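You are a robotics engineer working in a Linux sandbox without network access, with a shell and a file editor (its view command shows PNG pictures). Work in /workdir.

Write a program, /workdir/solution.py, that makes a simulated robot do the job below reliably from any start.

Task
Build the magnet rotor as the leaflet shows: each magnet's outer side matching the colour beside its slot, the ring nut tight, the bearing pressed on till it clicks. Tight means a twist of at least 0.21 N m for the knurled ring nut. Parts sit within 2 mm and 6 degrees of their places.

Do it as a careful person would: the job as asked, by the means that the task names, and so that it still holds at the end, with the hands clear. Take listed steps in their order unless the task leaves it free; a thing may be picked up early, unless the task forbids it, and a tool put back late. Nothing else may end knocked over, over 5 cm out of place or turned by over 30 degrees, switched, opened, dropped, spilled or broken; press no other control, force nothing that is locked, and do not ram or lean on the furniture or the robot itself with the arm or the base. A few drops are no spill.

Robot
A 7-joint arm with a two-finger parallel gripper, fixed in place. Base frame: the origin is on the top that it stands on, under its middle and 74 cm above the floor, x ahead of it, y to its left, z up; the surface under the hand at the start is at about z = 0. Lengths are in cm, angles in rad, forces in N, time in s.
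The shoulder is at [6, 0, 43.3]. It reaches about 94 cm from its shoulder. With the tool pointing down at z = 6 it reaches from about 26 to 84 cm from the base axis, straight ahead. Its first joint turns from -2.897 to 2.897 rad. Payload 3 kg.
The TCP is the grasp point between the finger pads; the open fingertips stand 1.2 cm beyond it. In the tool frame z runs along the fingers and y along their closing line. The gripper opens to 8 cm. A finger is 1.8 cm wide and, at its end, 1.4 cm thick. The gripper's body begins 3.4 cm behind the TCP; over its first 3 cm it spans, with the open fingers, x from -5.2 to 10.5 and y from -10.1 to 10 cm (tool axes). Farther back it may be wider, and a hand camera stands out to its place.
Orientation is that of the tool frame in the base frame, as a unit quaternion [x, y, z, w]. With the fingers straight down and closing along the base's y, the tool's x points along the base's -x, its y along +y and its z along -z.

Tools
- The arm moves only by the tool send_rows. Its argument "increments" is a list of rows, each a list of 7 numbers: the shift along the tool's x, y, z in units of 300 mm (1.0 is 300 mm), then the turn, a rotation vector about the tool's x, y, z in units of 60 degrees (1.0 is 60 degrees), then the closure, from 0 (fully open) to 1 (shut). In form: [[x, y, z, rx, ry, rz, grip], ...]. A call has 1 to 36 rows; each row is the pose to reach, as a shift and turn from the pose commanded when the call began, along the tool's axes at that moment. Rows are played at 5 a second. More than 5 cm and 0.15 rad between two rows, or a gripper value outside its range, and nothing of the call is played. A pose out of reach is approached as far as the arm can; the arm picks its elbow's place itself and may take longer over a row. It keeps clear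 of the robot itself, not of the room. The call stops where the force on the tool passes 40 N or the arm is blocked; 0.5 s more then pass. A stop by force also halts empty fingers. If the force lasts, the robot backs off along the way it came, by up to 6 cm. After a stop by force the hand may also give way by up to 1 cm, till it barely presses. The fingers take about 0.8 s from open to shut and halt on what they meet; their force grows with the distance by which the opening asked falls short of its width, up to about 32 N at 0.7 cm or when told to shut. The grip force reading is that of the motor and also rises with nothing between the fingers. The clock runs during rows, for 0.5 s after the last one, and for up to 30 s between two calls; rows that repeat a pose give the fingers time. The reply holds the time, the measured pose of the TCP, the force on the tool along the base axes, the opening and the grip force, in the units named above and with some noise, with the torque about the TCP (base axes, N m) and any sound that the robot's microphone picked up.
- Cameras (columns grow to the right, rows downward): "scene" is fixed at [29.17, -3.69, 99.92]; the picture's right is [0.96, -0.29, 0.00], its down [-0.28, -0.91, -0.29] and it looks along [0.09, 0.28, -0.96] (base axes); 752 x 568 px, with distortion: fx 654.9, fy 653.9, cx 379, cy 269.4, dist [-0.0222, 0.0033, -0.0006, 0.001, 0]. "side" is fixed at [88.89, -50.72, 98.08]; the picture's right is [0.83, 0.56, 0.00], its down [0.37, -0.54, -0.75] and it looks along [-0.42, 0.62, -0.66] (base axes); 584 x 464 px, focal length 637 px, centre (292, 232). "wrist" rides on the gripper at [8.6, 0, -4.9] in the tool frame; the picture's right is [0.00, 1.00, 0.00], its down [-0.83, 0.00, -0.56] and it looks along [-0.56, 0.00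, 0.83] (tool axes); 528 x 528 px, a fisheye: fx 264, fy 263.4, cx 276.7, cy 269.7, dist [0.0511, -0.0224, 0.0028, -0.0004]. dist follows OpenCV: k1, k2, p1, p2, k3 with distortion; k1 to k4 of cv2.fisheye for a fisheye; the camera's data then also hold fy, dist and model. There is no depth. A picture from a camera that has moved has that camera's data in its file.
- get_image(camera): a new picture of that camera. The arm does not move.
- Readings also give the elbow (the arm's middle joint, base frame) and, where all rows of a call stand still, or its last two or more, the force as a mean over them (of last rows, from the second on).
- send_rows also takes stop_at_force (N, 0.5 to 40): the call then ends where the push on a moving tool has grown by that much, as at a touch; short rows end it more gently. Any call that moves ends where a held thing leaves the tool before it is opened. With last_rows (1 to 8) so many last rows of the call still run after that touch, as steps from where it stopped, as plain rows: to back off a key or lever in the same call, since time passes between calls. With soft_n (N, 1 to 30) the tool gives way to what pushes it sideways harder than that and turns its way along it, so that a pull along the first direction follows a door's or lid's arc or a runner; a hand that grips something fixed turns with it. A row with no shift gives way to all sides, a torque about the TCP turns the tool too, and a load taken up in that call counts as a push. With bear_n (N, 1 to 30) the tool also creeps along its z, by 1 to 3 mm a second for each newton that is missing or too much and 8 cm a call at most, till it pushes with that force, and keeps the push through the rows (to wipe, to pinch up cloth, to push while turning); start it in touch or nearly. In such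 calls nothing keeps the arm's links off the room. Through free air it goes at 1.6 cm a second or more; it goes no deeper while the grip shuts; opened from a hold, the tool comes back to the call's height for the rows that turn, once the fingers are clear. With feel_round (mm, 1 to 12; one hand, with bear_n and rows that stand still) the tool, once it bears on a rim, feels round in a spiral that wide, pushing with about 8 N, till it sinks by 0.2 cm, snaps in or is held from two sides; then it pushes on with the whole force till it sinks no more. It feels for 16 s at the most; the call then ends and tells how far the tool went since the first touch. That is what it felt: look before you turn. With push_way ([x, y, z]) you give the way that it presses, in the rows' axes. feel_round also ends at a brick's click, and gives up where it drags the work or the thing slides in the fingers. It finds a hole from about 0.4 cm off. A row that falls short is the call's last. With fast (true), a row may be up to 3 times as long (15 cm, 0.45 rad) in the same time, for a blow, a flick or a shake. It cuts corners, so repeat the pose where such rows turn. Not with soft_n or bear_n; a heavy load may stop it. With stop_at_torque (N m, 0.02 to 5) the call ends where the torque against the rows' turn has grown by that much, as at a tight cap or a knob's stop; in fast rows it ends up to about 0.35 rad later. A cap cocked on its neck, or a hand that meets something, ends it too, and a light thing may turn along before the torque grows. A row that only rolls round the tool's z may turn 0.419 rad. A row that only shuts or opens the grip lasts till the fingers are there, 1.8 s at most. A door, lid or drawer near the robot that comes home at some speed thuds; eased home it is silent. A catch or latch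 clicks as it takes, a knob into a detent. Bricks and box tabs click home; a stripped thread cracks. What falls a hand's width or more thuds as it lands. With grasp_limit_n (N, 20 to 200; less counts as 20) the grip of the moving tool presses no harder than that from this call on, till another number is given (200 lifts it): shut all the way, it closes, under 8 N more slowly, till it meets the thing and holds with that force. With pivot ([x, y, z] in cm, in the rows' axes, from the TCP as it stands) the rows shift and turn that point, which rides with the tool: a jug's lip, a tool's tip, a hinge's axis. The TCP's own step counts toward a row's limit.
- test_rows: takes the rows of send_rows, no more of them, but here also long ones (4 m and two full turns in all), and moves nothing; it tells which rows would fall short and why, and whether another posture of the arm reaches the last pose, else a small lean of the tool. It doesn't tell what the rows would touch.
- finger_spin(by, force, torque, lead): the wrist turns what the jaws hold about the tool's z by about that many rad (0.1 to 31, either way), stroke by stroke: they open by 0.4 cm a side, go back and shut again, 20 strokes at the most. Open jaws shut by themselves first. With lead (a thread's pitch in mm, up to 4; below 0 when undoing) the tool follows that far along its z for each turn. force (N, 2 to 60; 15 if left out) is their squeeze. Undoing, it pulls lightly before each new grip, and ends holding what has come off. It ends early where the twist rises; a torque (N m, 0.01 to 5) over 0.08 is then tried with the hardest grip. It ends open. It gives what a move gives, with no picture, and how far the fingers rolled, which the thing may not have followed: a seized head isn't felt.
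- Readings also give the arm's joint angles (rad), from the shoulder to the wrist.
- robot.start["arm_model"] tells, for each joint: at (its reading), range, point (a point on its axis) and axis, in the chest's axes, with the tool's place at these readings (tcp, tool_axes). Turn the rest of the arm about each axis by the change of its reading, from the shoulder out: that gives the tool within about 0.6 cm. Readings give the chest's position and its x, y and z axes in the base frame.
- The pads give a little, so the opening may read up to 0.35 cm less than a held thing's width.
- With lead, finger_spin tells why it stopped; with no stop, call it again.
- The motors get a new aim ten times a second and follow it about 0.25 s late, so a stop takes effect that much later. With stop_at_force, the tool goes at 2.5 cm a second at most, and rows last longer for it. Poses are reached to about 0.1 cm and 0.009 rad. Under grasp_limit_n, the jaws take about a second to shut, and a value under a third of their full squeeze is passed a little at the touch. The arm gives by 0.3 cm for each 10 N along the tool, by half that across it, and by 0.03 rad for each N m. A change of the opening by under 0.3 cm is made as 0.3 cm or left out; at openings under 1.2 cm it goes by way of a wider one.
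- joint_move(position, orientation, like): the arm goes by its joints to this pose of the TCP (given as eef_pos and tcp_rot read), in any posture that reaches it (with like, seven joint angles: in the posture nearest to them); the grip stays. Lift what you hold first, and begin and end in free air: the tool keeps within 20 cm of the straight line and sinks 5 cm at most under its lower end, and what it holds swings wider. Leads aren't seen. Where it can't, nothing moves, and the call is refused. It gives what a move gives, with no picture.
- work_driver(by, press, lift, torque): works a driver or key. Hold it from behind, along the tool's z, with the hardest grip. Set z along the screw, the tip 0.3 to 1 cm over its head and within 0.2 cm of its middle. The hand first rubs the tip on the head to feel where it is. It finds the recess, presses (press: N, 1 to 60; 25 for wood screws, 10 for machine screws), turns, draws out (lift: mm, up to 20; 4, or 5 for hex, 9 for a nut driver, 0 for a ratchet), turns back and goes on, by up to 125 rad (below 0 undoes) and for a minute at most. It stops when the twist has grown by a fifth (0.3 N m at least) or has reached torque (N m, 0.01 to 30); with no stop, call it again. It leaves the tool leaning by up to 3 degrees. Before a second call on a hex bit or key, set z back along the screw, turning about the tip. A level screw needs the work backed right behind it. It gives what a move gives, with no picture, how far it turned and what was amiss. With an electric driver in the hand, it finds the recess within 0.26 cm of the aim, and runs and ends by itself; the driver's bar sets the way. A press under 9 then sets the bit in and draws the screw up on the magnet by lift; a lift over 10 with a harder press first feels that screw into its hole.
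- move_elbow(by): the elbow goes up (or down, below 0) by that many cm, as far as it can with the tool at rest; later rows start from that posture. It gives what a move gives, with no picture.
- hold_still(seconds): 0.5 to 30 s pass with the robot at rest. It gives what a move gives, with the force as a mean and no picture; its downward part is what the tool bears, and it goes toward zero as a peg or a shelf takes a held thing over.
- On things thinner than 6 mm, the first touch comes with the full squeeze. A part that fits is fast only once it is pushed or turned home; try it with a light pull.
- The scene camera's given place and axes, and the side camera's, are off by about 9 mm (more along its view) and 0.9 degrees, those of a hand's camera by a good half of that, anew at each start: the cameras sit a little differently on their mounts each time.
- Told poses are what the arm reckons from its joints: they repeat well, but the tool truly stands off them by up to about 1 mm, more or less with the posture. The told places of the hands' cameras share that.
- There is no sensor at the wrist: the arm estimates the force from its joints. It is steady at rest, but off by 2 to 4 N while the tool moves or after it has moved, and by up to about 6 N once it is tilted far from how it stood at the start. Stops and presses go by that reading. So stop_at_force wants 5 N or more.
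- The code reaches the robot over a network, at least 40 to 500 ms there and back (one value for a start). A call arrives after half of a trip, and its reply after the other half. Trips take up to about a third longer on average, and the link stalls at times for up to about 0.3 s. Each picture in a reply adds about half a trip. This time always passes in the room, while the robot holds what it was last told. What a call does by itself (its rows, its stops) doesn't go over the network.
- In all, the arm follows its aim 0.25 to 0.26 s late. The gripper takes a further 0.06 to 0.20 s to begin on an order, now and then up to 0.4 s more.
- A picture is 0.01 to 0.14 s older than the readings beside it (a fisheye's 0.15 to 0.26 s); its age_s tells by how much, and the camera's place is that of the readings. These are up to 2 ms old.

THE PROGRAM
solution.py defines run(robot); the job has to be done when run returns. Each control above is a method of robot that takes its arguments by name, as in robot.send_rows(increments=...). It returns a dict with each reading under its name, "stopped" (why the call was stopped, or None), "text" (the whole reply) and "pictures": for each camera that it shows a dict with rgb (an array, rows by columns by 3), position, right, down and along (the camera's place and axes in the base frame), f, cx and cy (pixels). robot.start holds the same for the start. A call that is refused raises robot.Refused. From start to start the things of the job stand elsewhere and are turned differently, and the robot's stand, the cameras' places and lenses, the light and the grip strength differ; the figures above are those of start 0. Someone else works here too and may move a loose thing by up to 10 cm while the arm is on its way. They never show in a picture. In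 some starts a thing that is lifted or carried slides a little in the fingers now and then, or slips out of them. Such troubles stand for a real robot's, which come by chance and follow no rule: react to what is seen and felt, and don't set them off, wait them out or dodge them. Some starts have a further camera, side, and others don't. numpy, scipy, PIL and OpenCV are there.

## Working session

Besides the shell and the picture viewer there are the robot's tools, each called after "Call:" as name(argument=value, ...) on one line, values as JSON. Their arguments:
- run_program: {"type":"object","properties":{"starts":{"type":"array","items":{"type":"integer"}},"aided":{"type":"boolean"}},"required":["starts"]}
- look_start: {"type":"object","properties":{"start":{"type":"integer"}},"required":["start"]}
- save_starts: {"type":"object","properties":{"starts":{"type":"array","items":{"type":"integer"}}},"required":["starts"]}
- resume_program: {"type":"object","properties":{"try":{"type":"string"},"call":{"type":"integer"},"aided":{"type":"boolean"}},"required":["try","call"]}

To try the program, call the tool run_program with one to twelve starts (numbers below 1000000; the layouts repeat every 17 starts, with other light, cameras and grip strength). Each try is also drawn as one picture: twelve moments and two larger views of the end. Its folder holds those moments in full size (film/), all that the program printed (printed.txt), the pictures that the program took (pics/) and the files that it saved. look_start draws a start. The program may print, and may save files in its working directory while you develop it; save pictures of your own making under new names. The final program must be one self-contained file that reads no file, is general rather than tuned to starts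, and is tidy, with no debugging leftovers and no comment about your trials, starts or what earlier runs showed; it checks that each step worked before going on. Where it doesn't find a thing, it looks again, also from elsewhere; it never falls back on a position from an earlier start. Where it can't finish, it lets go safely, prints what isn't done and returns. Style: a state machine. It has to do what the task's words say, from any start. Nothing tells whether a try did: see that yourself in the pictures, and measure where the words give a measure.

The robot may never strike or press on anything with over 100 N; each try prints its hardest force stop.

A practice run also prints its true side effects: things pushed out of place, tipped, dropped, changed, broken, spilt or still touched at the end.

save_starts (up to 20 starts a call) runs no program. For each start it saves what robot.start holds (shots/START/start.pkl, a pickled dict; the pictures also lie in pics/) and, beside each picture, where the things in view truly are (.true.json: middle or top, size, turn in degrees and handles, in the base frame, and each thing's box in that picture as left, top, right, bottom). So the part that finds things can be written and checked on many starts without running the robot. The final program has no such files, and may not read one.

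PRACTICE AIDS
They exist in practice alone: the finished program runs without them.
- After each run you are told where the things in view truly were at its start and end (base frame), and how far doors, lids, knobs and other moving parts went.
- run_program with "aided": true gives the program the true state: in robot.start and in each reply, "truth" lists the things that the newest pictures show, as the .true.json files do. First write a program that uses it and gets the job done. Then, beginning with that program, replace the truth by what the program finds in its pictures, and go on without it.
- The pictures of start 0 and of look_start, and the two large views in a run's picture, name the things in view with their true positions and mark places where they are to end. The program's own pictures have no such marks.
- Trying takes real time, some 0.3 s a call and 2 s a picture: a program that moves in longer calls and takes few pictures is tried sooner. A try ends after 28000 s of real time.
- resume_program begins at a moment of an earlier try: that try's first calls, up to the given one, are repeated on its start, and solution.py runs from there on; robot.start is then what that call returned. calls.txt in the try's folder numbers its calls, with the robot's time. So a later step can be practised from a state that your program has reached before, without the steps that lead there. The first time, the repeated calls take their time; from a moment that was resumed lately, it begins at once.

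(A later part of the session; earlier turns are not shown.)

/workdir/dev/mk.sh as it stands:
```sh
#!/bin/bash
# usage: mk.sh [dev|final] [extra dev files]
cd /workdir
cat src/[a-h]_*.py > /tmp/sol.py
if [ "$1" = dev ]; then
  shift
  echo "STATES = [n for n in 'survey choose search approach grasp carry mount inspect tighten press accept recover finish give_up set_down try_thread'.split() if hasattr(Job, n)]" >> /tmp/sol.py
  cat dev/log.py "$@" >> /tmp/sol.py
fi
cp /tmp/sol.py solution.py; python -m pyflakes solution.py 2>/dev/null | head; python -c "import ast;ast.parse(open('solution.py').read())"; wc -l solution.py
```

```bash
cd /workdir && cat src/f_bench.py src/g_scout.py
```

```text
# ---------------------------------------------------------------- the bench and the ways over it

KEY_SEARCH = -3.6  # how far the shaft may have to be turned until its flats find the pocket

# How a part is taken: load is the part in the tool frame, width is its width between the fingers and gap their opening
# before. rest is None for a part that goes to its seat, and else the part, tilted as it is to be set down.
Plan = namedtuple("Plan", "cost part load width gap route rest")


class Bench:
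    """Where everything is, as last seen."""

    def __init__(self):
        self.fixed = {PLATFORM.kind: PLATFORM}
        self.loose = []  # the parts that wait for their turn
        self.rotor = []  # the parts that are mounted, in their order
        self.slots = []  # the numbers of the core's slots that are still empty
        self.bare = []  # places with nothing but table round them

    def things(self, *but):
        return [thing for thing in [*self.fixed.values(), *self.loose, *self.rotor]
                if not any(thing is other for other in but)]

    def obstacles(self, *but):
        return surface_of(self.things(*but))

    def replace(self, old, new=None):
        for parts in (self.loose, self.rotor):
            parts[:] = [new if part is old else part for part in parts if new or part is not old]
        if old.kind in self.fixed:
            self.fixed[old.kind] = new

    def wall(self):
        """Where the bench's back panel may begin: it runs along the rack, and behind the leaflet."""
        leaflet = self.fixed[LEAFLET].pose
        line_up = upright(leaflet.p, leaflet.yaw + wrap(self.fixed[RACK].pose.yaw - leaflet.yaw, RACK.period))
        depth = (line_up.inverse() * leaflet).apply(LEAFLET.rims)[:, 1].max()
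        return Thing(WALL, line_up * Pose(np.array([0, depth + 2, 0]), turn([TAU / 4, 0, 0])))

    def base_of(self, kind):
        """The thing that a part goes into or onto."""
        return self.fixed[FIXTURE] if kind is SHAFT else self.rotor[1 if kind is MAGNET else 0]

    def seats(self, kind):
        """The poses in which a part may end."""
        base = self.base_of(kind).pose
        if kind is MAGNET:  # the even slots have red beside them, and a magnet's red side is its +x
            slot = self.slots[0]
            return [upright(base.p, base.yaw + slot * TAU / 6) * upright([SLOT_RADIUS, 0, 0], slot * np.pi)]
        place = base.p if kind is SHAFT else base.apply(SHAFT.height * UP)
        count = 6 if kind is CORE else 12
        return [upright(place, self.fixed[FIXTURE].pose.yaw + k * TAU / count).at_height(kind.seat)
                for k in range(count)]

    def seated(self, part):
        """The part on that seat for which it has to turn least."""
        return part.at(min(self.seats(part.kind), key=lambda seat: abs(wrap(seat.yaw - part.pose.yaw))))

    def free_spots(self, kind):
        """Places to set a part down: on the table, and for a magnet also between the pockets of the rack."""
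        obstacles, spots = self.obstacles(), []
        scored = [(min(np.linalg.norm(obstacles[:, :2] - spot[:2], axis=1).min(), 12)
                   - 0.3 * abs(np.linalg.norm(spot) - 54), spot) for spot in self.bare]
        for _, spot in sorted(scored, key=lambda option: -option[0]):
            if len(spots) < 3 and all(flat_distance(spot, other) > 10 for other in spots):
                spots.append(spot)
        ledges = self.fixed[RACK].pose.apply(lattice([-6.4, -3.2, 0, 3.2, 6.4], 0, RACK.height))
        return spots + list(ledges) * (kind is MAGNET)


class Planner:
    """Chooses grips and ways that the arm can reach and that keep the hand clear of everything."""

    LEANS = (0.0, 0.2, -0.2, 0.35, -0.35, 0.5, -0.5, -0.65, -0.8)
    LEAN_RANGE = (-1.15, 0.75)
    HOVER = 4.0

    def __init__(self, arm, bench):
        self.arm, self.bench = arm, bench
        self.chance, self.whim = np.random.default_rng(0), 0.0  # with a whim above 0, a retry goes another way

    def cheapest(self, ways, gap, obstacles, leeway, load=None, least=0.08):
        """Of several lists of poses, the route through the one that suits the arm best; None if none does.

        A way costs more as the hand has less room than the leeway, and as the camera turns away from the robot.
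        """
        options, best = [], None
        for way in ways:
            room = self.arm.room(along(way, 3.0), gap, obstacles)
            swivel = wrap(way[0].yaw - bearing_of(self.arm.kinematics.shoulder - way[0].p))
            if room > least:
                cost = 1.5 * max(0.0, 1 - room / leeway) ** 2 + 0.05 * abs(swivel)
                options.append((cost + self.whim * self.chance.random(), way))
        for cost, way in sorted(options, key=lambda option: option[0]):
            if best and cost >= best.cost:
                break
            route = self.arm.route(way, gap, obstacles, load)
            if route and (best is None or cost + route.cost < best.cost):
                best = route._replace(cost=cost + route.cost)
        return best

    def view(self, place, height, swivel=0.0, aside=0.0):
        """The route to a pose that looks down on a place; swivel turns the camera away from the robot's side."""
        shoulder, obstacles = self.arm.kinematics.shoulder * [1, 1, 0], self.bench.obstacles()
        outward = bearing_of(place - shoulder)
        yaw = outward + np.pi + swivel
        over = shoulder + np.clip(flat_distance(place, shoulder), 30, 66) * heading(outward)
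        for z in np.arange(height, max(height, LOW) + 1, 2.5):
            pose = tool_pose(over + aside * heading(yaw) + z * UP, yaw)
            if self.arm.room(along([pose.at_height(max(z, LOW)), pose]), 8.0, obstacles) > 2.5:
                return self.arm.route([pose], 8.0, obstacles)
        return None

    def grips(self, part, lean):
        """The tool's poses round a standing part at this lean, where the table leaves room for the hand."""
        place = part.pose.p + max(part.kind.grip, tip_drop(lean) + 0.15) * UP
        count = 2 if part.kind is MAGNET else 24
        poses = [tool_pose(place, part.pose.yaw + k * TAU / count, lean) for k in range(count)]
        return [pose for pose in poses if pose.apply(HAND_CORNERS)[:, 2].min() > 0.8]

    def pick(self, parts, seats):
        """The best way to take one of these standing parts so that it can be put on one of the seats."""
        best = None
        for lean, part in product(self.LEANS, parts):
            if best and 1.2 * abs(lean) >= best.cost:
                break
            gap, obstacles = min(8.0, part.kind.width + 1.4), self.bench.obstacles(part)
            ways = [[grip.raised(self.HOVER), grip] for grip in self.grips(part, lean)]
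            for group in ([way] for way in ways) if part.kind is MAGNET else [ways]:
                route = self.cheapest(group, gap, obstacles, 1.0 if part.kind is MAGNET else 1.8)
                load = route and part.at(route.way[-1].inverse() * part.pose)
                onward = route and self.place(load, seats, part)
                cost = 1.2 * abs(lean) + route.cost + 0.5 * onward.cost if onward else np.inf
                if cost < (best.cost if best else np.inf):
                    best = Plan(cost, part, load, part.kind.width, gap, route, None)
        return best

    def descent(self, load, seat, obstacles):
        """The tool's poses with a held part over its seat, and as far down as the hand has room."""
        kind = load.kind
        hover, low = (seat.at_height(z) * load.pose.inverse() for z in (kind.entry + 1.5, kind.rest))
        while self.arm.room([low], kind.width + 0.8, obstacles) < 0.2 and low.p[2] < hover.p[2] - 2.7:
            low = low.raised(0.15)
        turns = np.linspace(0, KEY_SEARCH, 5)[1:] if kind is SHAFT else []
        return [hover, low, *(low.turned(angle * UP, seat.p) for angle in turns)]

    def place(self, load, seats, *but):
        """The route that brings a held part down to one of its seats."""
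        obstacles = self.bench.obstacles(*but)
        ways = [self.descent(load, seat, obstacles) for seat in seats]
        return self.cheapest(ways, load.kind.width + 0.8, obstacles, 0.3, load)

    def over(self, part, place, gap, yaws):
        """The route that brings the upright tool down to a place at a mounted part."""
        ways = [[tool_pose(place + height * UP, yaw) for height in (3.0, 0.5)] for yaw in yaws]
        return self.cheapest(ways, gap, self.bench.obstacles(part), 0.3)

    @staticmethod
    def lift(pose, ground=0.0):
        """How much higher the tool has to be to keep the hand off the table, and the fingertips off the ground."""
        tips = pose.p[2] - tip_drop(np.arccos(-pose.R[2, 2].clip(-1, 1)))
        return max(0.3 - pose.apply(HAND_CORNERS)[:, 2].min(), ground + 0.05 - tips, 0.0)

    def release(self, load, rest, spot, fall=0.0):
        """The tool's pose that has a held part on a spot, turned like rest; None where it would fall too far."""
        pose = rest.pose.moved(spot - [*rest.centre[:2], rest.lowest]) * load.pose.inverse()
        lift = self.lift(pose, spot[2])
        return pose.raised(lift) if lift <= fall else None

    def put(self, load, width, rest, *but, fall=0.0):
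        """The route that sets a held part down on a free spot, tilted like rest."""
        poses = [self.release(load, rest.turned(k * TAU / 12 * UP), spot, fall)
                 for spot, k in product(self.bench.free_spots(load.kind), range(12))]
        ways = [[pose.raised(self.HOVER), pose] for pose in poses if pose]
        return self.cheapest(ways, width + 0.8, self.bench.obstacles(*but), 2.0, load)

    @staticmethod
    def holds(part):
        """The level lines to close along on a part that lies anyhow, with its width there and its pose when gripped."""
        axes, width = part.pose.R.T, part.kind.fallen.width
        if part.kind is MAGNET:
            lines = zip(axes, (0.5, width, 3.0))
        else:
            angles = np.arange(6) * TAU / 12 if abs(axes[2, 2]) > 0.99 else [bearing_of(axes[2]) + TAU / 4]
            lines = [(heading(angle), width) for angle in angles]
        for (axis, width), side in product(lines, (-1, 1)):
            level = heading(bearing_of(axis))
            if axis @ level > 0.8:
                yield side * level, width, part.turned(turn_between(axis, level))

    def bite(self, part, across, width, lean, rest):
        """The tool's pose at this lean that best has a part between its pads, and how well, from 0 to 1."""
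        body, yaw = part.pose.apply(part.kind.fallen.body), bearing_of(across) - TAU / 4
        lowest = tool_pose(body.mean(axis=0), yaw, lean).at_height(part.lowest + tip_drop(lean))
        places = upright(lowest.p, yaw).apply(lattice(np.arange(-1.5, 1.6, 0.25), 0, np.arange(0.1, 4.2, 0.2)))
        places = places[places[:, 2] + (HAND_CORNERS @ lowest.R[2]).min() > 0.3]
        depths = -PADS.distance(((body - places[:, None]) @ lowest.R).reshape(-1, 3))
        covers = np.clip(depths / 0.3, 0, 1).reshape(-1, len(body)).mean(axis=1)
        others = [thing for thing in self.bench.things() if thing.kind is not part.kind]
        for k in np.argsort(-covers)[:np.count_nonzero(covers > 0.015)]:
            grip = Pose(places[k], lowest.R)
            tips = grip.apply(lattice([-0.9, 0.9], np.outer([-1, 1], width / 2 + np.array([0, 0.7, 1.4])), FINGERTIP))
            if (self.release(part.at(grip.inverse() * part.pose), rest, RACK.height * UP * (part.kind is MAGNET))
                    and min(thing.clearance(tips) for thing in others) > 0.08):
                return grip, covers[k]
        return None, 0.0

    def rightings(self, part, tilt):
        """Grips from which a part can be turned to this tilt, or kept as it lies for None; each with a cost."""
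        for across, width, gripped in self.holds(part):
            axis = gripped.axis
            slant = np.arctan2(np.cross(UP, axis) @ across, axis[2])
            if tilt is None:
                angles = [0.0]
            elif abs(axis @ across) < 0.5 and abs(slant) > tilt + 0.1:
                ends = (0, np.pi) if part.kind.reversible else (0,)
                angles = {round(wrap(end + side * tilt - slant), 3) for end in ends for side in (-1, 1)}
            else:
                continue
            for angle in angles:
                low, high = np.subtract(self.LEAN_RANGE, [min(angle, 0), max(angle, 0)])
                rest = gripped.turned(angle * across)
                for lean in np.linspace(low, high, 11) if low < high else []:
                    grip, cover = self.bite(gripped, across, width, lean, rest)
                    if grip:
                        cost = 0.5 * (lean ** 2 + (lean + angle) ** 2) - 0.3 * np.log(cover)
                        cost += self.whim * self.chance.random()
                        yield cost, grip, gripped.at(grip.inverse() * gripped.pose), width, rest

    def rescues(self, part, tilt, room):
        """The plans that leave the hand this much room and set a part down at this tilt, the easiest grips first."""
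        obstacles = self.bench.obstacles()
        for cost, grip, load, width, rest in sorted(self.rightings(part, tilt), key=lambda option: option[0]):
            for gap in np.minimum(8.0, width + np.array([1.4, 0.7])):
                route = self.cheapest([[grip.raised(self.HOVER), grip]], gap, obstacles, 1.0, least=room)
                if route:
                    onward = self.put(load, width, rest, part)
                    if onward:
                        yield Plan(cost + route.cost + 0.5 * onward.cost, part, load, width, gap, route, rest)
                    break

    def rescue(self, part):
        """The best way to take a part that can't be mounted as it lies, and to set it down better; or None."""
        for room, tilt in product((0.25, 0.08), [*part.kind.fallen.tilts, None]):
            plans = list(islice(self.rescues(part, tilt, room), 5))
            if plans:
                return min(plans, key=lambda plan: plan.cost)
        return None


class Scout:
    """Takes the pictures and keeps the bench up to date."""

    def __init__(self, robot, arm, bench, planner):
        self.robot, self.arm, self.bench, self.planner = robot, arm, bench, planner
        self.mount = None  # how the hand's camera sits against its told pose

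    def look(self):
        time.sleep(0.3)  # a picture is a little older than its readings
        picture = self.robot.get_image(camera="wrist")["pictures"]["wrist"]
        return View(picture, hand(self.arm.pose, self.arm.gap, []), self.mount)

    def tour(self, stations):
        """Views from those stations that the arm can get to; a station is what Planner.view takes."""
        arm, views = self.arm, []
        for station in stations:
            route = self.planner.view(*station)
            try:
                if route:
                    arm.travel(route, self.bench.obstacles(), 8.0)
                    arm.reach(route.way[-1])
                    views.append(self.look())
            except Trouble as trouble:
                print(f"A view is left out: {trouble}")
        return views

    def find(self, kind, views, middle, half, least=0.3):
        """The likeliest thing of this kind round a place, or None."""
        found = sightings(kind, views, middle, half, self.bench.things())
        if not found or found[0][0] < least:
            return None
        thing = found[0][1]
        return thing.at(thing.pose.at_height(0)) if thing.pose.p[2] < 0.3 else thing

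    def find_fixture(self):
        """Roughly where the fixture is: from the first pictures, or else from others."""
        views = [View(picture, hand(self.arm.pose, self.arm.gap, []) if name == "wrist" else None)
                 for name, picture in self.robot.start["pictures"].items()]
        for side in (0.0, 0.8, -0.8, 1.4, -1.4, None):
            found = [candidate for view in views
                     for candidate in candidates(FIXTURE, [view], np.array([45.0, 0, 0]), 70, [PLATFORM], 1)]
            score, fixture = max(found, key=lambda candidate: candidate[0], default=(0, None))
            if score > 0.1:
                return fixture
            if side is not None:
                views = self.tour([(40 * heading(side), HIGH + 8)])
                views.append(View(self.robot.get_image(camera="scene")["pictures"]["scene"]))
        raise Trouble("the fixture is not to be seen")

    def calibrate(self, views, rough):
        """Finds how the camera sits on the hand, and with that the fixture's true pose."""
        found = [(score, view, fixture) for view in views
                 for score, fixture in sightings(FIXTURE, [view], rough.pose.p, 5, [PLATFORM])[:1]]
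        if len(found) < 3:
            raise Trouble("the fixture does not show from near by")
        best = max(found, key=lambda sighting: sighting[0])[2]
        fits = [(view, *fit(best.at(upright(fixture.pose.p, best.pose.yaw)), [view], freedom(0.25, 0.25, yaw=0.03)))
                for _, view, fixture in found]
        good = [(view, fixture) for view, fixture, quality in fits if quality > 0.3]
        mount, fixture, quality = fit_mount(best, good) if len(good) >= 3 else (None, None, 0)
        if quality < 0.3:
            raise Trouble("the views of the fixture do not agree")
        self.mount = mount
        for view in views:
            view.camera = view.told * mount
        return fixture

    def survey(self):
        """Maps the bench: first from above the leaflet, then from lower down."""
        bench, arm = self.bench, self.arm
        bench.fixed, bench.loose, arm.travel_height = {PLATFORM.kind: PLATFORM}, [], HIGH
        rough = self.find_fixture()
        middle = rough.pose.p
        outward = 18 * heading(bearing_of(middle - arm.kinematics.shoulder))
        high = self.tour([(middle - outward, HIGH), *((middle, HIGH, swivel) for swivel in (-1.4, 0, 1.4)),
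                          (middle + outward, HIGH)])
        leaflet = self.find(LEAFLET_FOOT, high, middle, 45, 0.2)
        if not leaflet:
            high += self.tour([(middle + 18 * heading(k * TAU / 4), HIGH, 0.7) for k in range(4)])
            leaflet = self.find(LEAFLET_FOOT, high, middle, 45, 0.08)
        if not leaflet:
            raise Trouble("the leaflet is not to be seen")
        bench.fixed[LEAFLET], arm.travel_height = leaflet, LOW
        views = high + self.tour([(middle, LOW, *side) for side in ((2.1, 4), (0.7, -6), (-0.7, 4), (-2.1, -6))])
        bench.fixed[FIXTURE] = self.calibrate(views, rough)
        bench.fixed[LEAFLET] = fit(leaflet, high, freedom(0.4, 0.4, yaw=0.02), bench.things(leaflet))[0]
        self.find_rack(views)
        bench.fixed[WALL] = bench.wall()
        for kind in (CORE, PLATE, STAND, SHAFT, BEARING, NUT):
            thing = self.find(kind, views, middle, 46)
            if thing and kind is STAND:
                bench.fixed[STAND] = thing
            elif thing:
                bench.loose.append(thing)
        points = grid(middle, 30, 0.5)
        bare = ndimage.minimum_filter(colour_layer(views, TABLE, points, [PLATFORM])[0] > 0.4, 17, mode="constant")
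        bench.bare = points[::5, ::5][bare[::5, ::5]]

    def find_rack(self, views):
        """Notes the rack and its magnets; of the fixture's like sides, its x is the one along the rack."""
        bench, fixture = self.bench, self.bench.fixed[FIXTURE]
        rack = self.find(RACK, views, fixture.pose.p, 46)
        if not rack:
            raise Trouble("the rack is not to be seen")
        yaw = rack.pose.yaw + wrap(fixture.pose.yaw - rack.pose.yaw, FIXTURE.period)
        bench.fixed.update({RACK: rack, FIXTURE: fixture.at(upright(fixture.pose.p, yaw))})
        bench.loose += self.racked_magnets(views)

    def racked_magnets(self, views):
        """The magnets that stand in the rack, each the way round that its colours tell."""
        pockets = [Thing(MAGNET, self.bench.fixed[RACK].pose * pocket) for pocket in RACK_POCKETS]
        magnets = []
        for magnet in pockets:
            others = [thing for thing in self.bench.things() + pockets if thing is not magnet]
            ways = [magnet, magnet.at(magnet.pose.turned(np.pi * UP))]
            scores = [likeness(way, views, others) for way in ways]
            if max(scores) > 0.15:
                magnets.append(ways[np.argmax(scores)])
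        return magnets

    def refit(self, thing, views, twists, others):
        """A thing as the views have it, near where it was, and how well; None if the last view does not bear it out."""
        seen, quality = fit(thing, views, twists, others)
        if quality > 0.25 and likeness(seen, views[-1:], others, unseen=1.0 - thing.stands) > 0.25:
            return seen, quality
        return None, 0.0

    def follow(self, part, views):
        """Brings a loose part up to date; gives it, or None where it is not seen."""
        yaw = 0.04 * (part.kind.period > 0 or not part.stands)
        seen, _ = self.refit(part, views, freedom(0.25, 0.25, yaw=yaw), self.bench.things(part))
        self.bench.replace(part, seen or part)
        return seen

    def follow_base(self, kind, views):
        """Brings up to date what a part goes onto: the core may have turned, and the shaft may lean in its pocket."""
        base = self.bench.base_of(kind)
        others, top = self.bench.things(base) + self.arm.held(), base.pose.apply([[0, 0, base.kind.height]])
        if base.kind is not SHAFT:
            seen, quality = fit(base, views, freedom(0.1, 0.1, yaw=0.04), others)
        elif views[-1].shows(top, others)[0]:
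            seen, quality = fit(base, views, np.eye(6)[3:5] * 0.008, others)
        else:
            return
        if quality > 0.3:
            self.bench.replace(base, seen)

    def follow_load(self, view):
        """Tells whether the held part shows, and notes how far it has slid down or swung between the pads."""
        arm = self.arm
        part, = arm.held()
        across, others = arm.pose.R[:, 1], self.bench.things()
        slide = np.vstack([freedom(z=0.15), np.r_[0.1 * across, 0, 0, 0], freedom(yaw=0.03 * (part.kind is CORE))])
        swing = np.vstack([pivot(part, arm.pose.p, 0.08 * across), slide])
        slid, slid_quality = self.refit(part, [view], slide, others)
        swung, swung_quality = self.refit(part, [view], swing, others)
        seen = swung if swung_quality > slid_quality + 0.08 else slid
        if seen:
            arm.load = seen.at(arm.pose.inverse() * seen.pose)
        return seen is not None

    def height_on_rotor(self, part, views):
        """How high the foot of a mounted part is; None where the views do not show the part."""
        kind, others = part.kind, self.bench.things(part)
        if kind is MAGNET:  # its top lies a little under the core's, and shows all the same
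            part = part.at(self.bench.seats(MAGNET)[0])
            others = [other.at(other.pose.raised(-0.15)) if other.kind is CORE else other for other in others]
        trials = [part.at(part.pose.at_height(z)) for z in np.arange(kind.seat, kind.entry, 0.15)]
        scores = [likeness(trial, views, others) - 0.2 * min(trial.pose.p[2] - kind.seat, 0.6) for trial in trials]
        seen = trials[np.argmax(scores)]
        if max(scores) < 0.3:
            return None
        if kind is not MAGNET:  # the shaft's colours tell little of its height, so its edges have to
            twists = freedom(0.1, 0.1, 0.2, 0.04 * (kind is CORE))
            fits = [self.refit(trial, views, twists, others) for trial in (trials[::4] if kind is SHAFT else [seen])]
            seen, _ = max(fits, key=lambda fitted: fitted[1])
        if seen:
            self.bench.replace(self.bench.rotor[-1], seen.at(seen.pose.at_height(kind.seat)))
        return seen and seen.pose.p[2]

    def slot_is_empty(self, views):
        """Tells whether the mouth of the slot that is next looks black."""
        mouth = self.bench.seats(MAGNET)[0].apply(lattice([-0.1, 0, 0.1], np.linspace(-0.6, 0.6, 7), 3))
        hiding = self.bench.rotor[:1]
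        black = np.concatenate([(view.has_colour(mouth, BLACK) & view.has_colour(mouth, ~BLUE)
                                 & view.has_colour(mouth, ~RED))[view.shows(mouth, hiding)] for view in views])
        return black.sum() >= 0.6 * len(black)

    def identify(self, kind, place):
        """Looks at a place from close by and from four sides; gives the part that stands or lies there, or None."""
        views = self.tour([(place, 12.0, swivel) for swivel in (2.1, 0.7, -0.7, -2.1)])
        if len(views) < 2:
            return None
        standing = kind is not MAGNET and self.find(kind, views, place, 3, 0.42)
        things = self.bench.things()
        lying = (fallen_part(kind, views, blot, things) for blot in stray_places(kind, views, place, 3, things))
        return standing or next((part for part in lying if part), None)

    def search(self, kind, place):
        """Looks for a loose part: round the place where it was last, then farther and farther round the fixture."""
        bench, views, tried = self.bench, [], []
        middle = bench.fixed[FIXTURE].pose.p
        near = [(place, LOW + 3, swivel, -3) for swivel in (-2.1, 0, 2.1)]
        inner = [(middle + 20 * heading(k * TAU / 5), LOW + 8, (-1) ** k) for k in range(5)]
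        outer = [(middle + 45 * heading(k * TAU / 8), LOW + 8, 2 * (-1) ** k) for k in range(8)]
        for stations, centre, half in ((near, place, 20), (inner, middle, 42), (outer, middle, 70)):
            views += self.tour(stations)
            standing = views and kind is not MAGNET and self.find(kind, views, centre, half)
            places = stray_places(kind, views, centre, half, bench.things())[:3] if views else []
            for spot in [standing.centre, *places] if standing else places:
                if all(flat_distance(spot, other) > 3 for other in tried):
                    tried.append(spot)
                    part = self.identify(kind, spot)
                    if part:
                        return part
        return None
```

```bash
cd /workdir && dev/mk.sh dev && cat dev/show.sh dev/stats.py && ls runs | tail -15
```

```text
2010 solution.py
#!/bin/bash
# show.sh run from-pattern lines
f=$(ls -d /workdir/runs/$1 /workdir/runs/$1* 2>/dev/null|head -1)/log.txt
sed -n "/$2/,\$p" $f | grep -v "^\[choose\|^\[accept\|^\[recover" | sed -e "s/stopped: stopped in row/STOP/; s/: the force on the tool changed.*/ force/; s/send_rows //; s/{'stop_at_force': 8}/touch/; s/; the commanded.*//; s/ cpu[0-9]*//; s/dyaw -\?0 tilt 0\/0//; s/  */ /g" | awk '/^ shot/{printf "s%s",$2; next} {print}' | cut -c1-170 | head -${3:-60}
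import re,glob,sys,collections,numpy as np
np.set_printoptions(precision=2,suppress=True,linewidth=220)
R=collections.defaultdict(list); M=collections.defaultdict(list); H=collections.defaultdict(list); P=[]
for f in sorted(sum((glob.glob(f'/workdir/runs/{a}_*/log.txt') for a in sys.argv[1:]),[])):
    st=None; n=0
    for l in open(f):
        m=re.match(r'\[(\w+)\] ([a-z ]+) \d',l)
        if m:
            if st and st[0]=='mount': M[st[1]].append(cur)
            if st and st[0]=='press': P.append((f.split('/')[-2][4:],st[1],cur))
            st=m.groups(); n=0; cur=''
        m=re.match(r'  refit (.*) n\d q (\S+) like (\S+) .*?(?:err \[(.*?)\]|$)',l)
        if m: R[st[0],m[1],n].append([float(m[2]),float(m[3]),*(map(float,m[4].split()) if m[4] else [0,0,0]),'REJ' in l]); n+=1
        if 'stop_at_force' in l: cur+='t'
        elif 'feel_round' in l: cur+='f'
        elif 'bear_n' in l: cur+='b'
        if 'heard' in l: cur+='('+l.split('heard: ')[1].strip()+')'
        m=re.match(r'  height (\S+)',l)
        if m: H[st[1]].append(m[1][:4])
for k,v in R.items():
    v=np.array(v); g=v[v[:,5]==0]
    if len(g): print(k,len(v),'rej',int(v[:,5].sum()),'q',np.percentile(g[:,0],[0,10,50]),'like',np.percentile(g[:,1],[0,10,50]),'exy',np.percentile(np.hypot(g[:,2],g[:,3]),[50,90,100]),'ez',np.percentile(g[:,4],[0,50,100]))
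for k,v in M.items():
    if k!='shaft': print('mount',k,dict(collections.Counter(v)))
for k,v in H.items(): print('height',k,dict(collections.Counter(x[:3] if k!='bearing' else x for x in v)))
print(P)
017_start17
017_start31
017_start32
018_start18
018_start20
018_start21
018_start22
018_start24
018_start26
018_start27
018_start28
018_start29
018_start33
018_start34
018_start8
```

Call:
run_program(starts=[21,1006,1000,1043,1058,14,16,19], aided=true)

```text
start 21: the program ran to its end; ended at 1004 s after 483 calls; force stops 0; side effects: none; picture: runs/022_start21/film.png
truly, at the start (base frame, cm): rotor shaft middle [40.5, 19.5, 5.5], turned -150.0 degrees; balancing plate middle [10.2, 34.6, 0.4], turned -1.0 degrees; slotted rotor core middle [57.3, 42.7, 1.5], turned -81.0 degrees; rotor magnet middle [55.0, 31.0, 1.9], turned 0.0 degrees; rotor magnet middle [58.2, 31.0, 1.9], turned -180.0 degrees; rotor magnet middle [61.4, 31.0, 1.9], turned -180.0 degrees; rotor magnet middle [64.6, 31.0, 1.9], turned 0.0 degrees; rotor magnet middle [67.8, 31.0, 1.9], turned -180.0 degrees; rotor magnet middle [71.0, 31.0, 1.9], turned 0.0 degrees; knurled ring nut middle [49.3, 37.6, 0.6], turned -30.0 degrees; rotor bearing middle [70.6, 36.5, 0.4], turned -32.0 degrees; leaflet middle [52.0, 57.9, 13.3], turned 1.0 degrees
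truly, at the end (base frame, cm): rotor shaft middle [40.0, 34.0, 6.7], turned 0.0 degrees; balancing plate middle [40.0, 34.0, 8.6], turned -132.0 degrees; slotted rotor core middle [40.0, 34.0, 6.7], turned -122.0 degrees; rotor magnet middle [39.0, 35.8, 6.7], turned 119.0 degrees; rotor magnet middle [41.0, 32.1, 6.7], turned 118.0 degrees; rotor magnet middle [41.1, 35.7, 6.7], turned -122.0 degrees; rotor magnet middle [37.9, 34.0, 6.7], turned -2.0 degrees; rotor magnet middle [38.9, 32.2, 6.7], turned -121.0 degrees; rotor magnet middle [42.1, 33.9, 6.7], turned -1.0 degrees; knurled ring nut middle [40.0, 34.0, 9.6], turned -72.0 degrees; rotor bearing middle [40.0, 34.0, 11.0], turned -63.0 degrees; leaflet middle [52.0, 57.9, 13.3], turned 1.0 degrees
  (1) carry: the arm was stopped: stopped in row 4: the held thing left the tool; the commanded pose is now the measured one
  (8) carry: the arm was stopped: the held thing left the tool; the commanded pose is now the measured one
The rotor is built.
time 1004.2

start 1006: the program ran to its end; ended at 964 s after 482 calls; force stops 0; side effects: none; picture: runs/022_start1006/film.png
truly, at the start (base frame, cm): rotor shaft middle [20.9, 32.6, 5.5], turned 102.0 degrees; balancing plate middle [33.3, 8.1, 0.4], turned 128.0 degrees; slotted rotor core middle [58.0, 14.7, 1.5], turned -69.0 degrees; rotor magnet middle [65.0, 21.0, 1.9], turned 0.0 degrees; rotor magnet middle [68.2, 21.0, 1.9], turned -180.0 degrees; rotor magnet middle [71.4, 21.0, 1.9], turned -180.0 degrees; rotor magnet middle [74.6, 21.0, 1.9], turned 0.0 degrees; rotor magnet middle [77.8, 21.0, 1.9], turned -180.0 degrees; rotor magnet middle [81.0, 21.0, 1.9], turned 0.0 degrees; knurled ring nut middle [60.7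, 38.1, 0.6], turned 93.0 degrees; rotor bearing middle [71.8, 28.7, 0.4], turned 67.0 degrees
truly, at the end (base frame, cm): rotor shaft middle [50.0, 24.0, 6.7], turned 179.0 degrees; balancing plate middle [50.0, 24.0, 8.6], turned 124.0 degrees; slotted rotor core middle [50.0, 24.0, 6.7], turned -61.0 degrees; rotor magnet middle [51.0, 22.1, 6.7], turned -61.0 degrees; rotor magnet middle [49.0, 25.8, 6.7], turned -61.0 degrees; rotor magnet middle [47.9, 24.0, 6.7], turned 179.0 degrees; rotor magnet middle [48.9, 22.2, 6.7], turned 59.0 degrees; rotor magnet middle [52.0, 24.0, 6.7], turned 179.0 degrees; rotor magnet middle [51.0, 25.8, 6.7], turned 59.0 degrees; knurled ring nut middle [50.0, 24.0, 9.6], turned 61.0 degrees; rotor bearing middle [50.0, 24.0, 11.0], turned 68.0 degrees; leaflet middle [55.3, 56.1, 13.3], turned 5.0 degrees
  (7) carry: the arm was stopped: stopped in row 2: the held thing left the tool; the commanded pose is now the measured one
  (9) carry: the arm was stopped: stopped in row 1: the held thing left the tool; the commanded pose is now the measured one
The rotor is built.
time 963.8

start 1000: the program ran to its end; ended at 941 s after 400 calls; force stops 0; side effects: none; picture: runs/022_start1000/film.png
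truly, at the start (base frame, cm): rotor shaft middle [34.0, 39.0, 5.5], turned 118.0 degrees; balancing plate middle [18.1, 23.6, 0.4], turned -55.0 degrees; slotted rotor core middle [48.7, 41.2, 1.5], turned 89.0 degrees; rotor magnet middle [55.0, 31.0, 1.9], turned 0.0 degrees; rotor magnet middle [58.2, 31.0, 1.9], turned -180.0 degrees; rotor magnet middle [61.4, 31.0, 1.9], turned -180.0 degrees; rotor magnet middle [64.6, 31.0, 1.9], turned 0.0 degrees; rotor magnet middle [67.8, 31.0, 1.9], turned -180.0 degrees; rotor magnet middle [71.0, 31.0, 1.9], turned 0.0 degrees; knurled ring nut middle [58.3, 43.2, 0.6], turned 172.0 degrees; rotor bearing middle [72.5, 37.5, 0.4], turned 34.0 degrees
truly, at the end (base frame, cm): rotor shaft middle [40.0, 34.0, 6.7], turned 178.0 degrees; balancing plate middle [40.0, 34.0, 8.6], turned -86.0 degrees; slotted rotor core middle [40.0, 34.0, 6.7], turned 58.0 degrees; rotor magnet middle [39.0, 35.8, 6.7], turned -62.0 degrees; rotor magnet middle [41.0, 32.1, 6.7], turned -62.0 degrees; rotor magnet middle [37.9, 34.0, 6.7], turned 179.0 degrees; rotor magnet middle [38.9, 32.2, 6.7], turned 59.0 degrees; rotor magnet middle [42.1, 33.9, 6.7], turned 179.0 degrees; rotor magnet middle [41.1, 35.8, 6.7], turned 58.0 degrees; knurled ring nut middle [40.0, 34.0, 9.6], turned 168.0 degrees; rotor bearing middle [40.0, 34.0, 11.0], turned 34.0 degrees; leaflet middle [47.6, 62.2, 13.3], turned -16.0 degrees
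The rotor is built.
time 940.5

start 1043: the program ran to its end; ended at 721 s after 390 calls; force stops 0; side effects: none; picture: runs/022_start1043/film.png
truly, at the start (base frame, cm): rotor shaft middle [35.9, 43.3, 5.5], turned -173.0 degrees; balancing plate middle [27.5, 33.1, 0.4], turned 134.0 degrees; slotted rotor core middle [29.1, 20.4, 1.5], turned 173.0 degrees; rotor magnet middle [55.0, 31.0, 1.9], turned 0.0 degrees; rotor magnet middle [58.2, 31.0, 1.9], turned -180.0 degrees; rotor magnet middle [61.4, 31.0, 1.9], turned -180.0 degrees; rotor magnet middle [64.6, 31.0, 1.9], turned 0.0 degrees; rotor magnet middle [67.8, 31.0, 1.9], turned -180.0 degrees; rotor magnet middle [71.0, 31.0, 1.9], turned 0.0 degrees; knurled ring nut middle [45.8, 45.3, 0.6], turned -27.0 degrees; rotor bearing middle [59.1, 50.8, 0.4], turned -60.0 degrees; leaflet middle [31.3, 60.9, 13.3], turned 5.0 degrees
truly, at the end (base frame, cm): rotor shaft middle [40.0, 34.0, 6.7], turned 179.0 degrees; balancing plate middle [40.0, 34.0, 8.6], turned 104.0 degrees; slotted rotor core middle [40.0, 34.0, 6.7], turned -180.0 degrees; rotor magnet middle [39.0, 35.8, 6.7], turned -60.0 degrees; rotor magnet middle [41.1, 32.2, 6.7], turned -59.0 degrees; rotor magnet middle [42.1, 34.0, 6.7], turned -180.0 degrees; rotor magnet middle [41.0, 35.8, 6.7], turned 60.0 degrees; rotor magnet middle [37.9, 33.9, 6.7], turned 180.0 degrees; rotor magnet middle [39.0, 32.2, 6.7], turned 60.0 degrees; knurled ring nut middle [40.0, 34.0, 9.6], turned -89.0 degrees; rotor bearing middle [40.0, 34.0, 11.0], turned -119.0 degrees; leaflet middle [31.3, 60.9, 13.3], turned 5.0 degrees
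The rotor is built.
time 720.7

start 1058: the program ran to its end; ended at 755 s after 382 calls; force stops 0; side effects: none; picture: runs/022_start1058/film.png
truly, at the start (base frame, cm): rotor shaft middle [40.5, 19.5, 5.5], turned -150.0 degrees; balancing plate middle [10.2, 34.6, 0.4], turned -1.0 degrees; slotted rotor core middle [57.2, 42.7, 1.5], turned -81.0 degrees; rotor magnet middle [55.0, 31.0, 1.9], turned 0.0 degrees; rotor magnet middle [58.2, 31.0, 1.9], turned -180.0 degrees; rotor magnet middle [61.4, 31.0, 1.9], turned -180.0 degrees; rotor magnet middle [64.6, 31.0, 1.9], turned 0.0 degrees; rotor magnet middle [67.8, 31.0, 1.9], turned -180.0 degrees; rotor magnet middle [71.0, 31.0, 1.9], turned 0.0 degrees; knurled ring nut middle [49.3, 37.6, 0.6], turned -30.0 degrees; rotor bearing middle [70.6, 36.6, 0.4], turned -32.0 degrees; leaflet middle [51.9, 57.9, 13.3], turned 1.0 degrees
truly, at the end (base frame, cm): rotor shaft middle [40.0, 34.0, 6.7], turned -2.0 degrees; balancing plate middle [40.0, 34.0, 8.6], turned -33.0 degrees; slotted rotor core middle [40.0, 34.0, 6.7], turned -121.0 degrees; rotor magnet middle [39.0, 35.8, 6.7], turned 118.0 degrees; rotor magnet middle [41.0, 32.2, 6.7], turned 119.0 degrees; rotor magnet middle [41.0, 35.8, 6.7], turned -121.0 degrees; rotor magnet middle [37.9, 34.0, 6.7], turned -1.0 degrees; rotor magnet middle [38.9, 32.2, 6.7], turned -121.0 degrees; rotor magnet middle [42.1, 33.9, 6.7], turned -1.0 degrees; knurled ring nut middle [40.0, 34.0, 9.6], turned -65.0 degrees; rotor bearing middle [40.0, 34.0, 11.0], turned -64.0 degrees; leaflet middle [51.9, 57.9, 13.3], turned 1.0 degrees
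The rotor is built.
time 755.3

start 14: the program ran to its end; ended at 735 s after 387 calls; force stops 0; side effects: none; picture: runs/022_start14/film.png
truly, at the start (base frame, cm): rotor shaft middle [34.0, 39.0, 5.5], turned 118.0 degrees; balancing plate middle [18.1, 23.6, 0.4], turned -55.0 degrees; slotted rotor core middle [48.7, 41.2, 1.5], turned 89.0 degrees; rotor magnet middle [55.0, 31.0, 1.9], turned 0.0 degrees; rotor magnet middle [58.2, 31.0, 1.9], turned -180.0 degrees; rotor magnet middle [61.4, 31.0, 1.9], turned -180.0 degrees; rotor magnet middle [64.6, 31.0, 1.9], turned 0.0 degrees; rotor magnet middle [67.8, 31.0, 1.9], turned -180.0 degrees; rotor magnet middle [71.0, 31.0, 1.9], turned 0.0 degrees; knurled ring nut middle [58.3, 43.2, 0.6], turned 172.0 degrees; rotor bearing middle [72.5, 37.5, 0.4], turned 34.0 degrees
truly, at the end (base frame, cm): rotor shaft middle [40.0, 34.0, 6.7], turned 178.0 degrees; balancing plate middle [40.0, 34.0, 8.6], turned -85.0 degrees; slotted rotor core middle [40.0, 34.0, 6.7], turned 60.0 degrees; rotor magnet middle [39.0, 35.8, 6.7], turned -61.0 degrees; rotor magnet middle [41.0, 32.2, 6.7], turned -60.0 degrees; rotor magnet middle [37.9, 34.0, 6.7], turned 180.0 degrees; rotor magnet middle [41.1, 35.8, 6.7], turned 59.0 degrees; rotor magnet middle [42.1, 34.0, 6.7], turned 179.0 degrees; rotor magnet middle [38.9, 32.2, 6.7], turned 59.0 degrees; knurled ring nut middle [40.0, 34.0, 9.6], turned 170.0 degrees; rotor bearing middle [40.0, 34.0, 11.0], turned 34.0 degrees; leaflet middle [47.6, 62.2, 13.3], turned -16.0 degrees
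The rotor is built.
time 735.4

start 16: the program ran to its end; ended at 861 s after 410 calls; force stops 0; side effects: none; picture: runs/022_start16/film.png
truly, at the start (base frame, cm): rotor shaft middle [21.5, 25.4, 6.3], turned 4.0 degrees; balancing plate middle [20.3, 25.1, 0.4], turned -35.0 degrees; slotted rotor core middle [39.7, 33.0, 1.5], turned 107.0 degrees; rotor magnet middle [50.0, 21.0, 1.9], turned 0.0 degrees; rotor magnet middle [53.2, 21.0, 1.9], turned 180.0 degrees; rotor magnet middle [56.4, 21.0, 1.9], turned 180.0 degrees; rotor magnet middle [59.6, 21.0, 1.9], turned 0.0 degrees; rotor magnet middle [62.8, 21.0, 1.9], turned 180.0 degrees; rotor magnet middle [66.0, 21.0, 1.9], turned 0.0 degrees; knurled ring nut middle [56.0, 35.3, 0.6], turned 106.0 degrees; rotor bearing middle [50.3, 34.6, 0.4], turned -126.0 degrees
truly, at the end (base frame, cm): rotor shaft middle [35.0, 24.0, 6.7], turned -3.0 degrees; balancing plate middle [35.0, 24.0, 8.6], turned -95.0 degrees; slotted rotor core middle [35.0, 24.0, 6.7], turned 120.0 degrees; rotor magnet middle [36.0, 22.2, 6.7], turned 120.0 degrees; rotor magnet middle [33.9, 25.8, 6.7], turned 120.0 degrees; rotor magnet middle [36.0, 25.8, 6.7], turned -120.0 degrees; rotor magnet middle [37.1, 24.0, 6.7], turned 0.0 degrees; rotor magnet middle [33.9, 22.2, 6.7], turned -120.0 degrees; rotor magnet middle [32.9, 24.0, 6.7], turned 0.0 degrees; knurled ring nut middle [35.0, 24.0, 9.6], turned 106.0 degrees; rotor bearing middle [35.0, 24.0, 11.0], turned -125.0 degrees; leaflet middle [39.3, 55.2, 13.3], turned 8.0 degrees
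The rotor is built.
time 860.6

start 19: the program ran to its end; ended at 767 s after 394 calls; force stops 0; side effects: none; picture: runs/022_start19/film.png
truly, at the start (base frame, cm): rotor shaft middle [22.2, 31.3, 5.5], turned -141.0 degrees; balancing plate middle [9.6, 37.1, 0.4], turned 99.0 degrees; slotted rotor core middle [55.8, 20.9, 1.5], turned 26.0 degrees; rotor magnet middle [55.0, 31.0, 1.9], turned 0.0 degrees; rotor magnet middle [58.2, 31.0, 1.9], turned -180.0 degrees; rotor magnet middle [61.4, 31.0, 1.9], turned -180.0 degrees; rotor magnet middle [64.6, 31.0, 1.9], turned 0.0 degrees; rotor magnet middle [67.8, 31.0, 1.9], turned -180.0 degrees; rotor magnet middle [71.0, 31.0, 1.9], turned 0.0 degrees; knurled ring nut middle [56.9, 41.2, 0.6], turned -167.0 degrees; rotor bearing middle [63.2, 42.8, 0.4], turned -151.0 degrees
truly, at the end (base frame, cm): rotor shaft middle [40.0, 34.0, 6.7], turned 179.0 degrees; balancing plate middle [40.0, 34.0, 8.6], turned 70.0 degrees; slotted rotor core middle [40.0, 34.0, 6.7], turned 60.0 degrees; rotor magnet middle [38.9, 35.8, 6.7], turned -60.0 degrees; rotor magnet middle [41.0, 32.2, 6.7], turned -60.0 degrees; rotor magnet middle [42.0, 34.0, 6.7], turned -180.0 degrees; rotor magnet middle [38.9, 32.2, 6.7], turned 60.0 degrees; rotor magnet middle [37.9, 34.0, 6.7], turned -180.0 degrees; rotor magnet middle [41.0, 35.8, 6.7], turned 60.0 degrees; knurled ring nut middle [40.0, 34.0, 9.6], turned 176.0 degrees; rotor bearing middle [40.0, 34.0, 11.0], turned 180.0 degrees; leaflet middle [49.5, 59.8, 13.3], turned 3.0 degrees
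The rotor is built.
time 767.3
```

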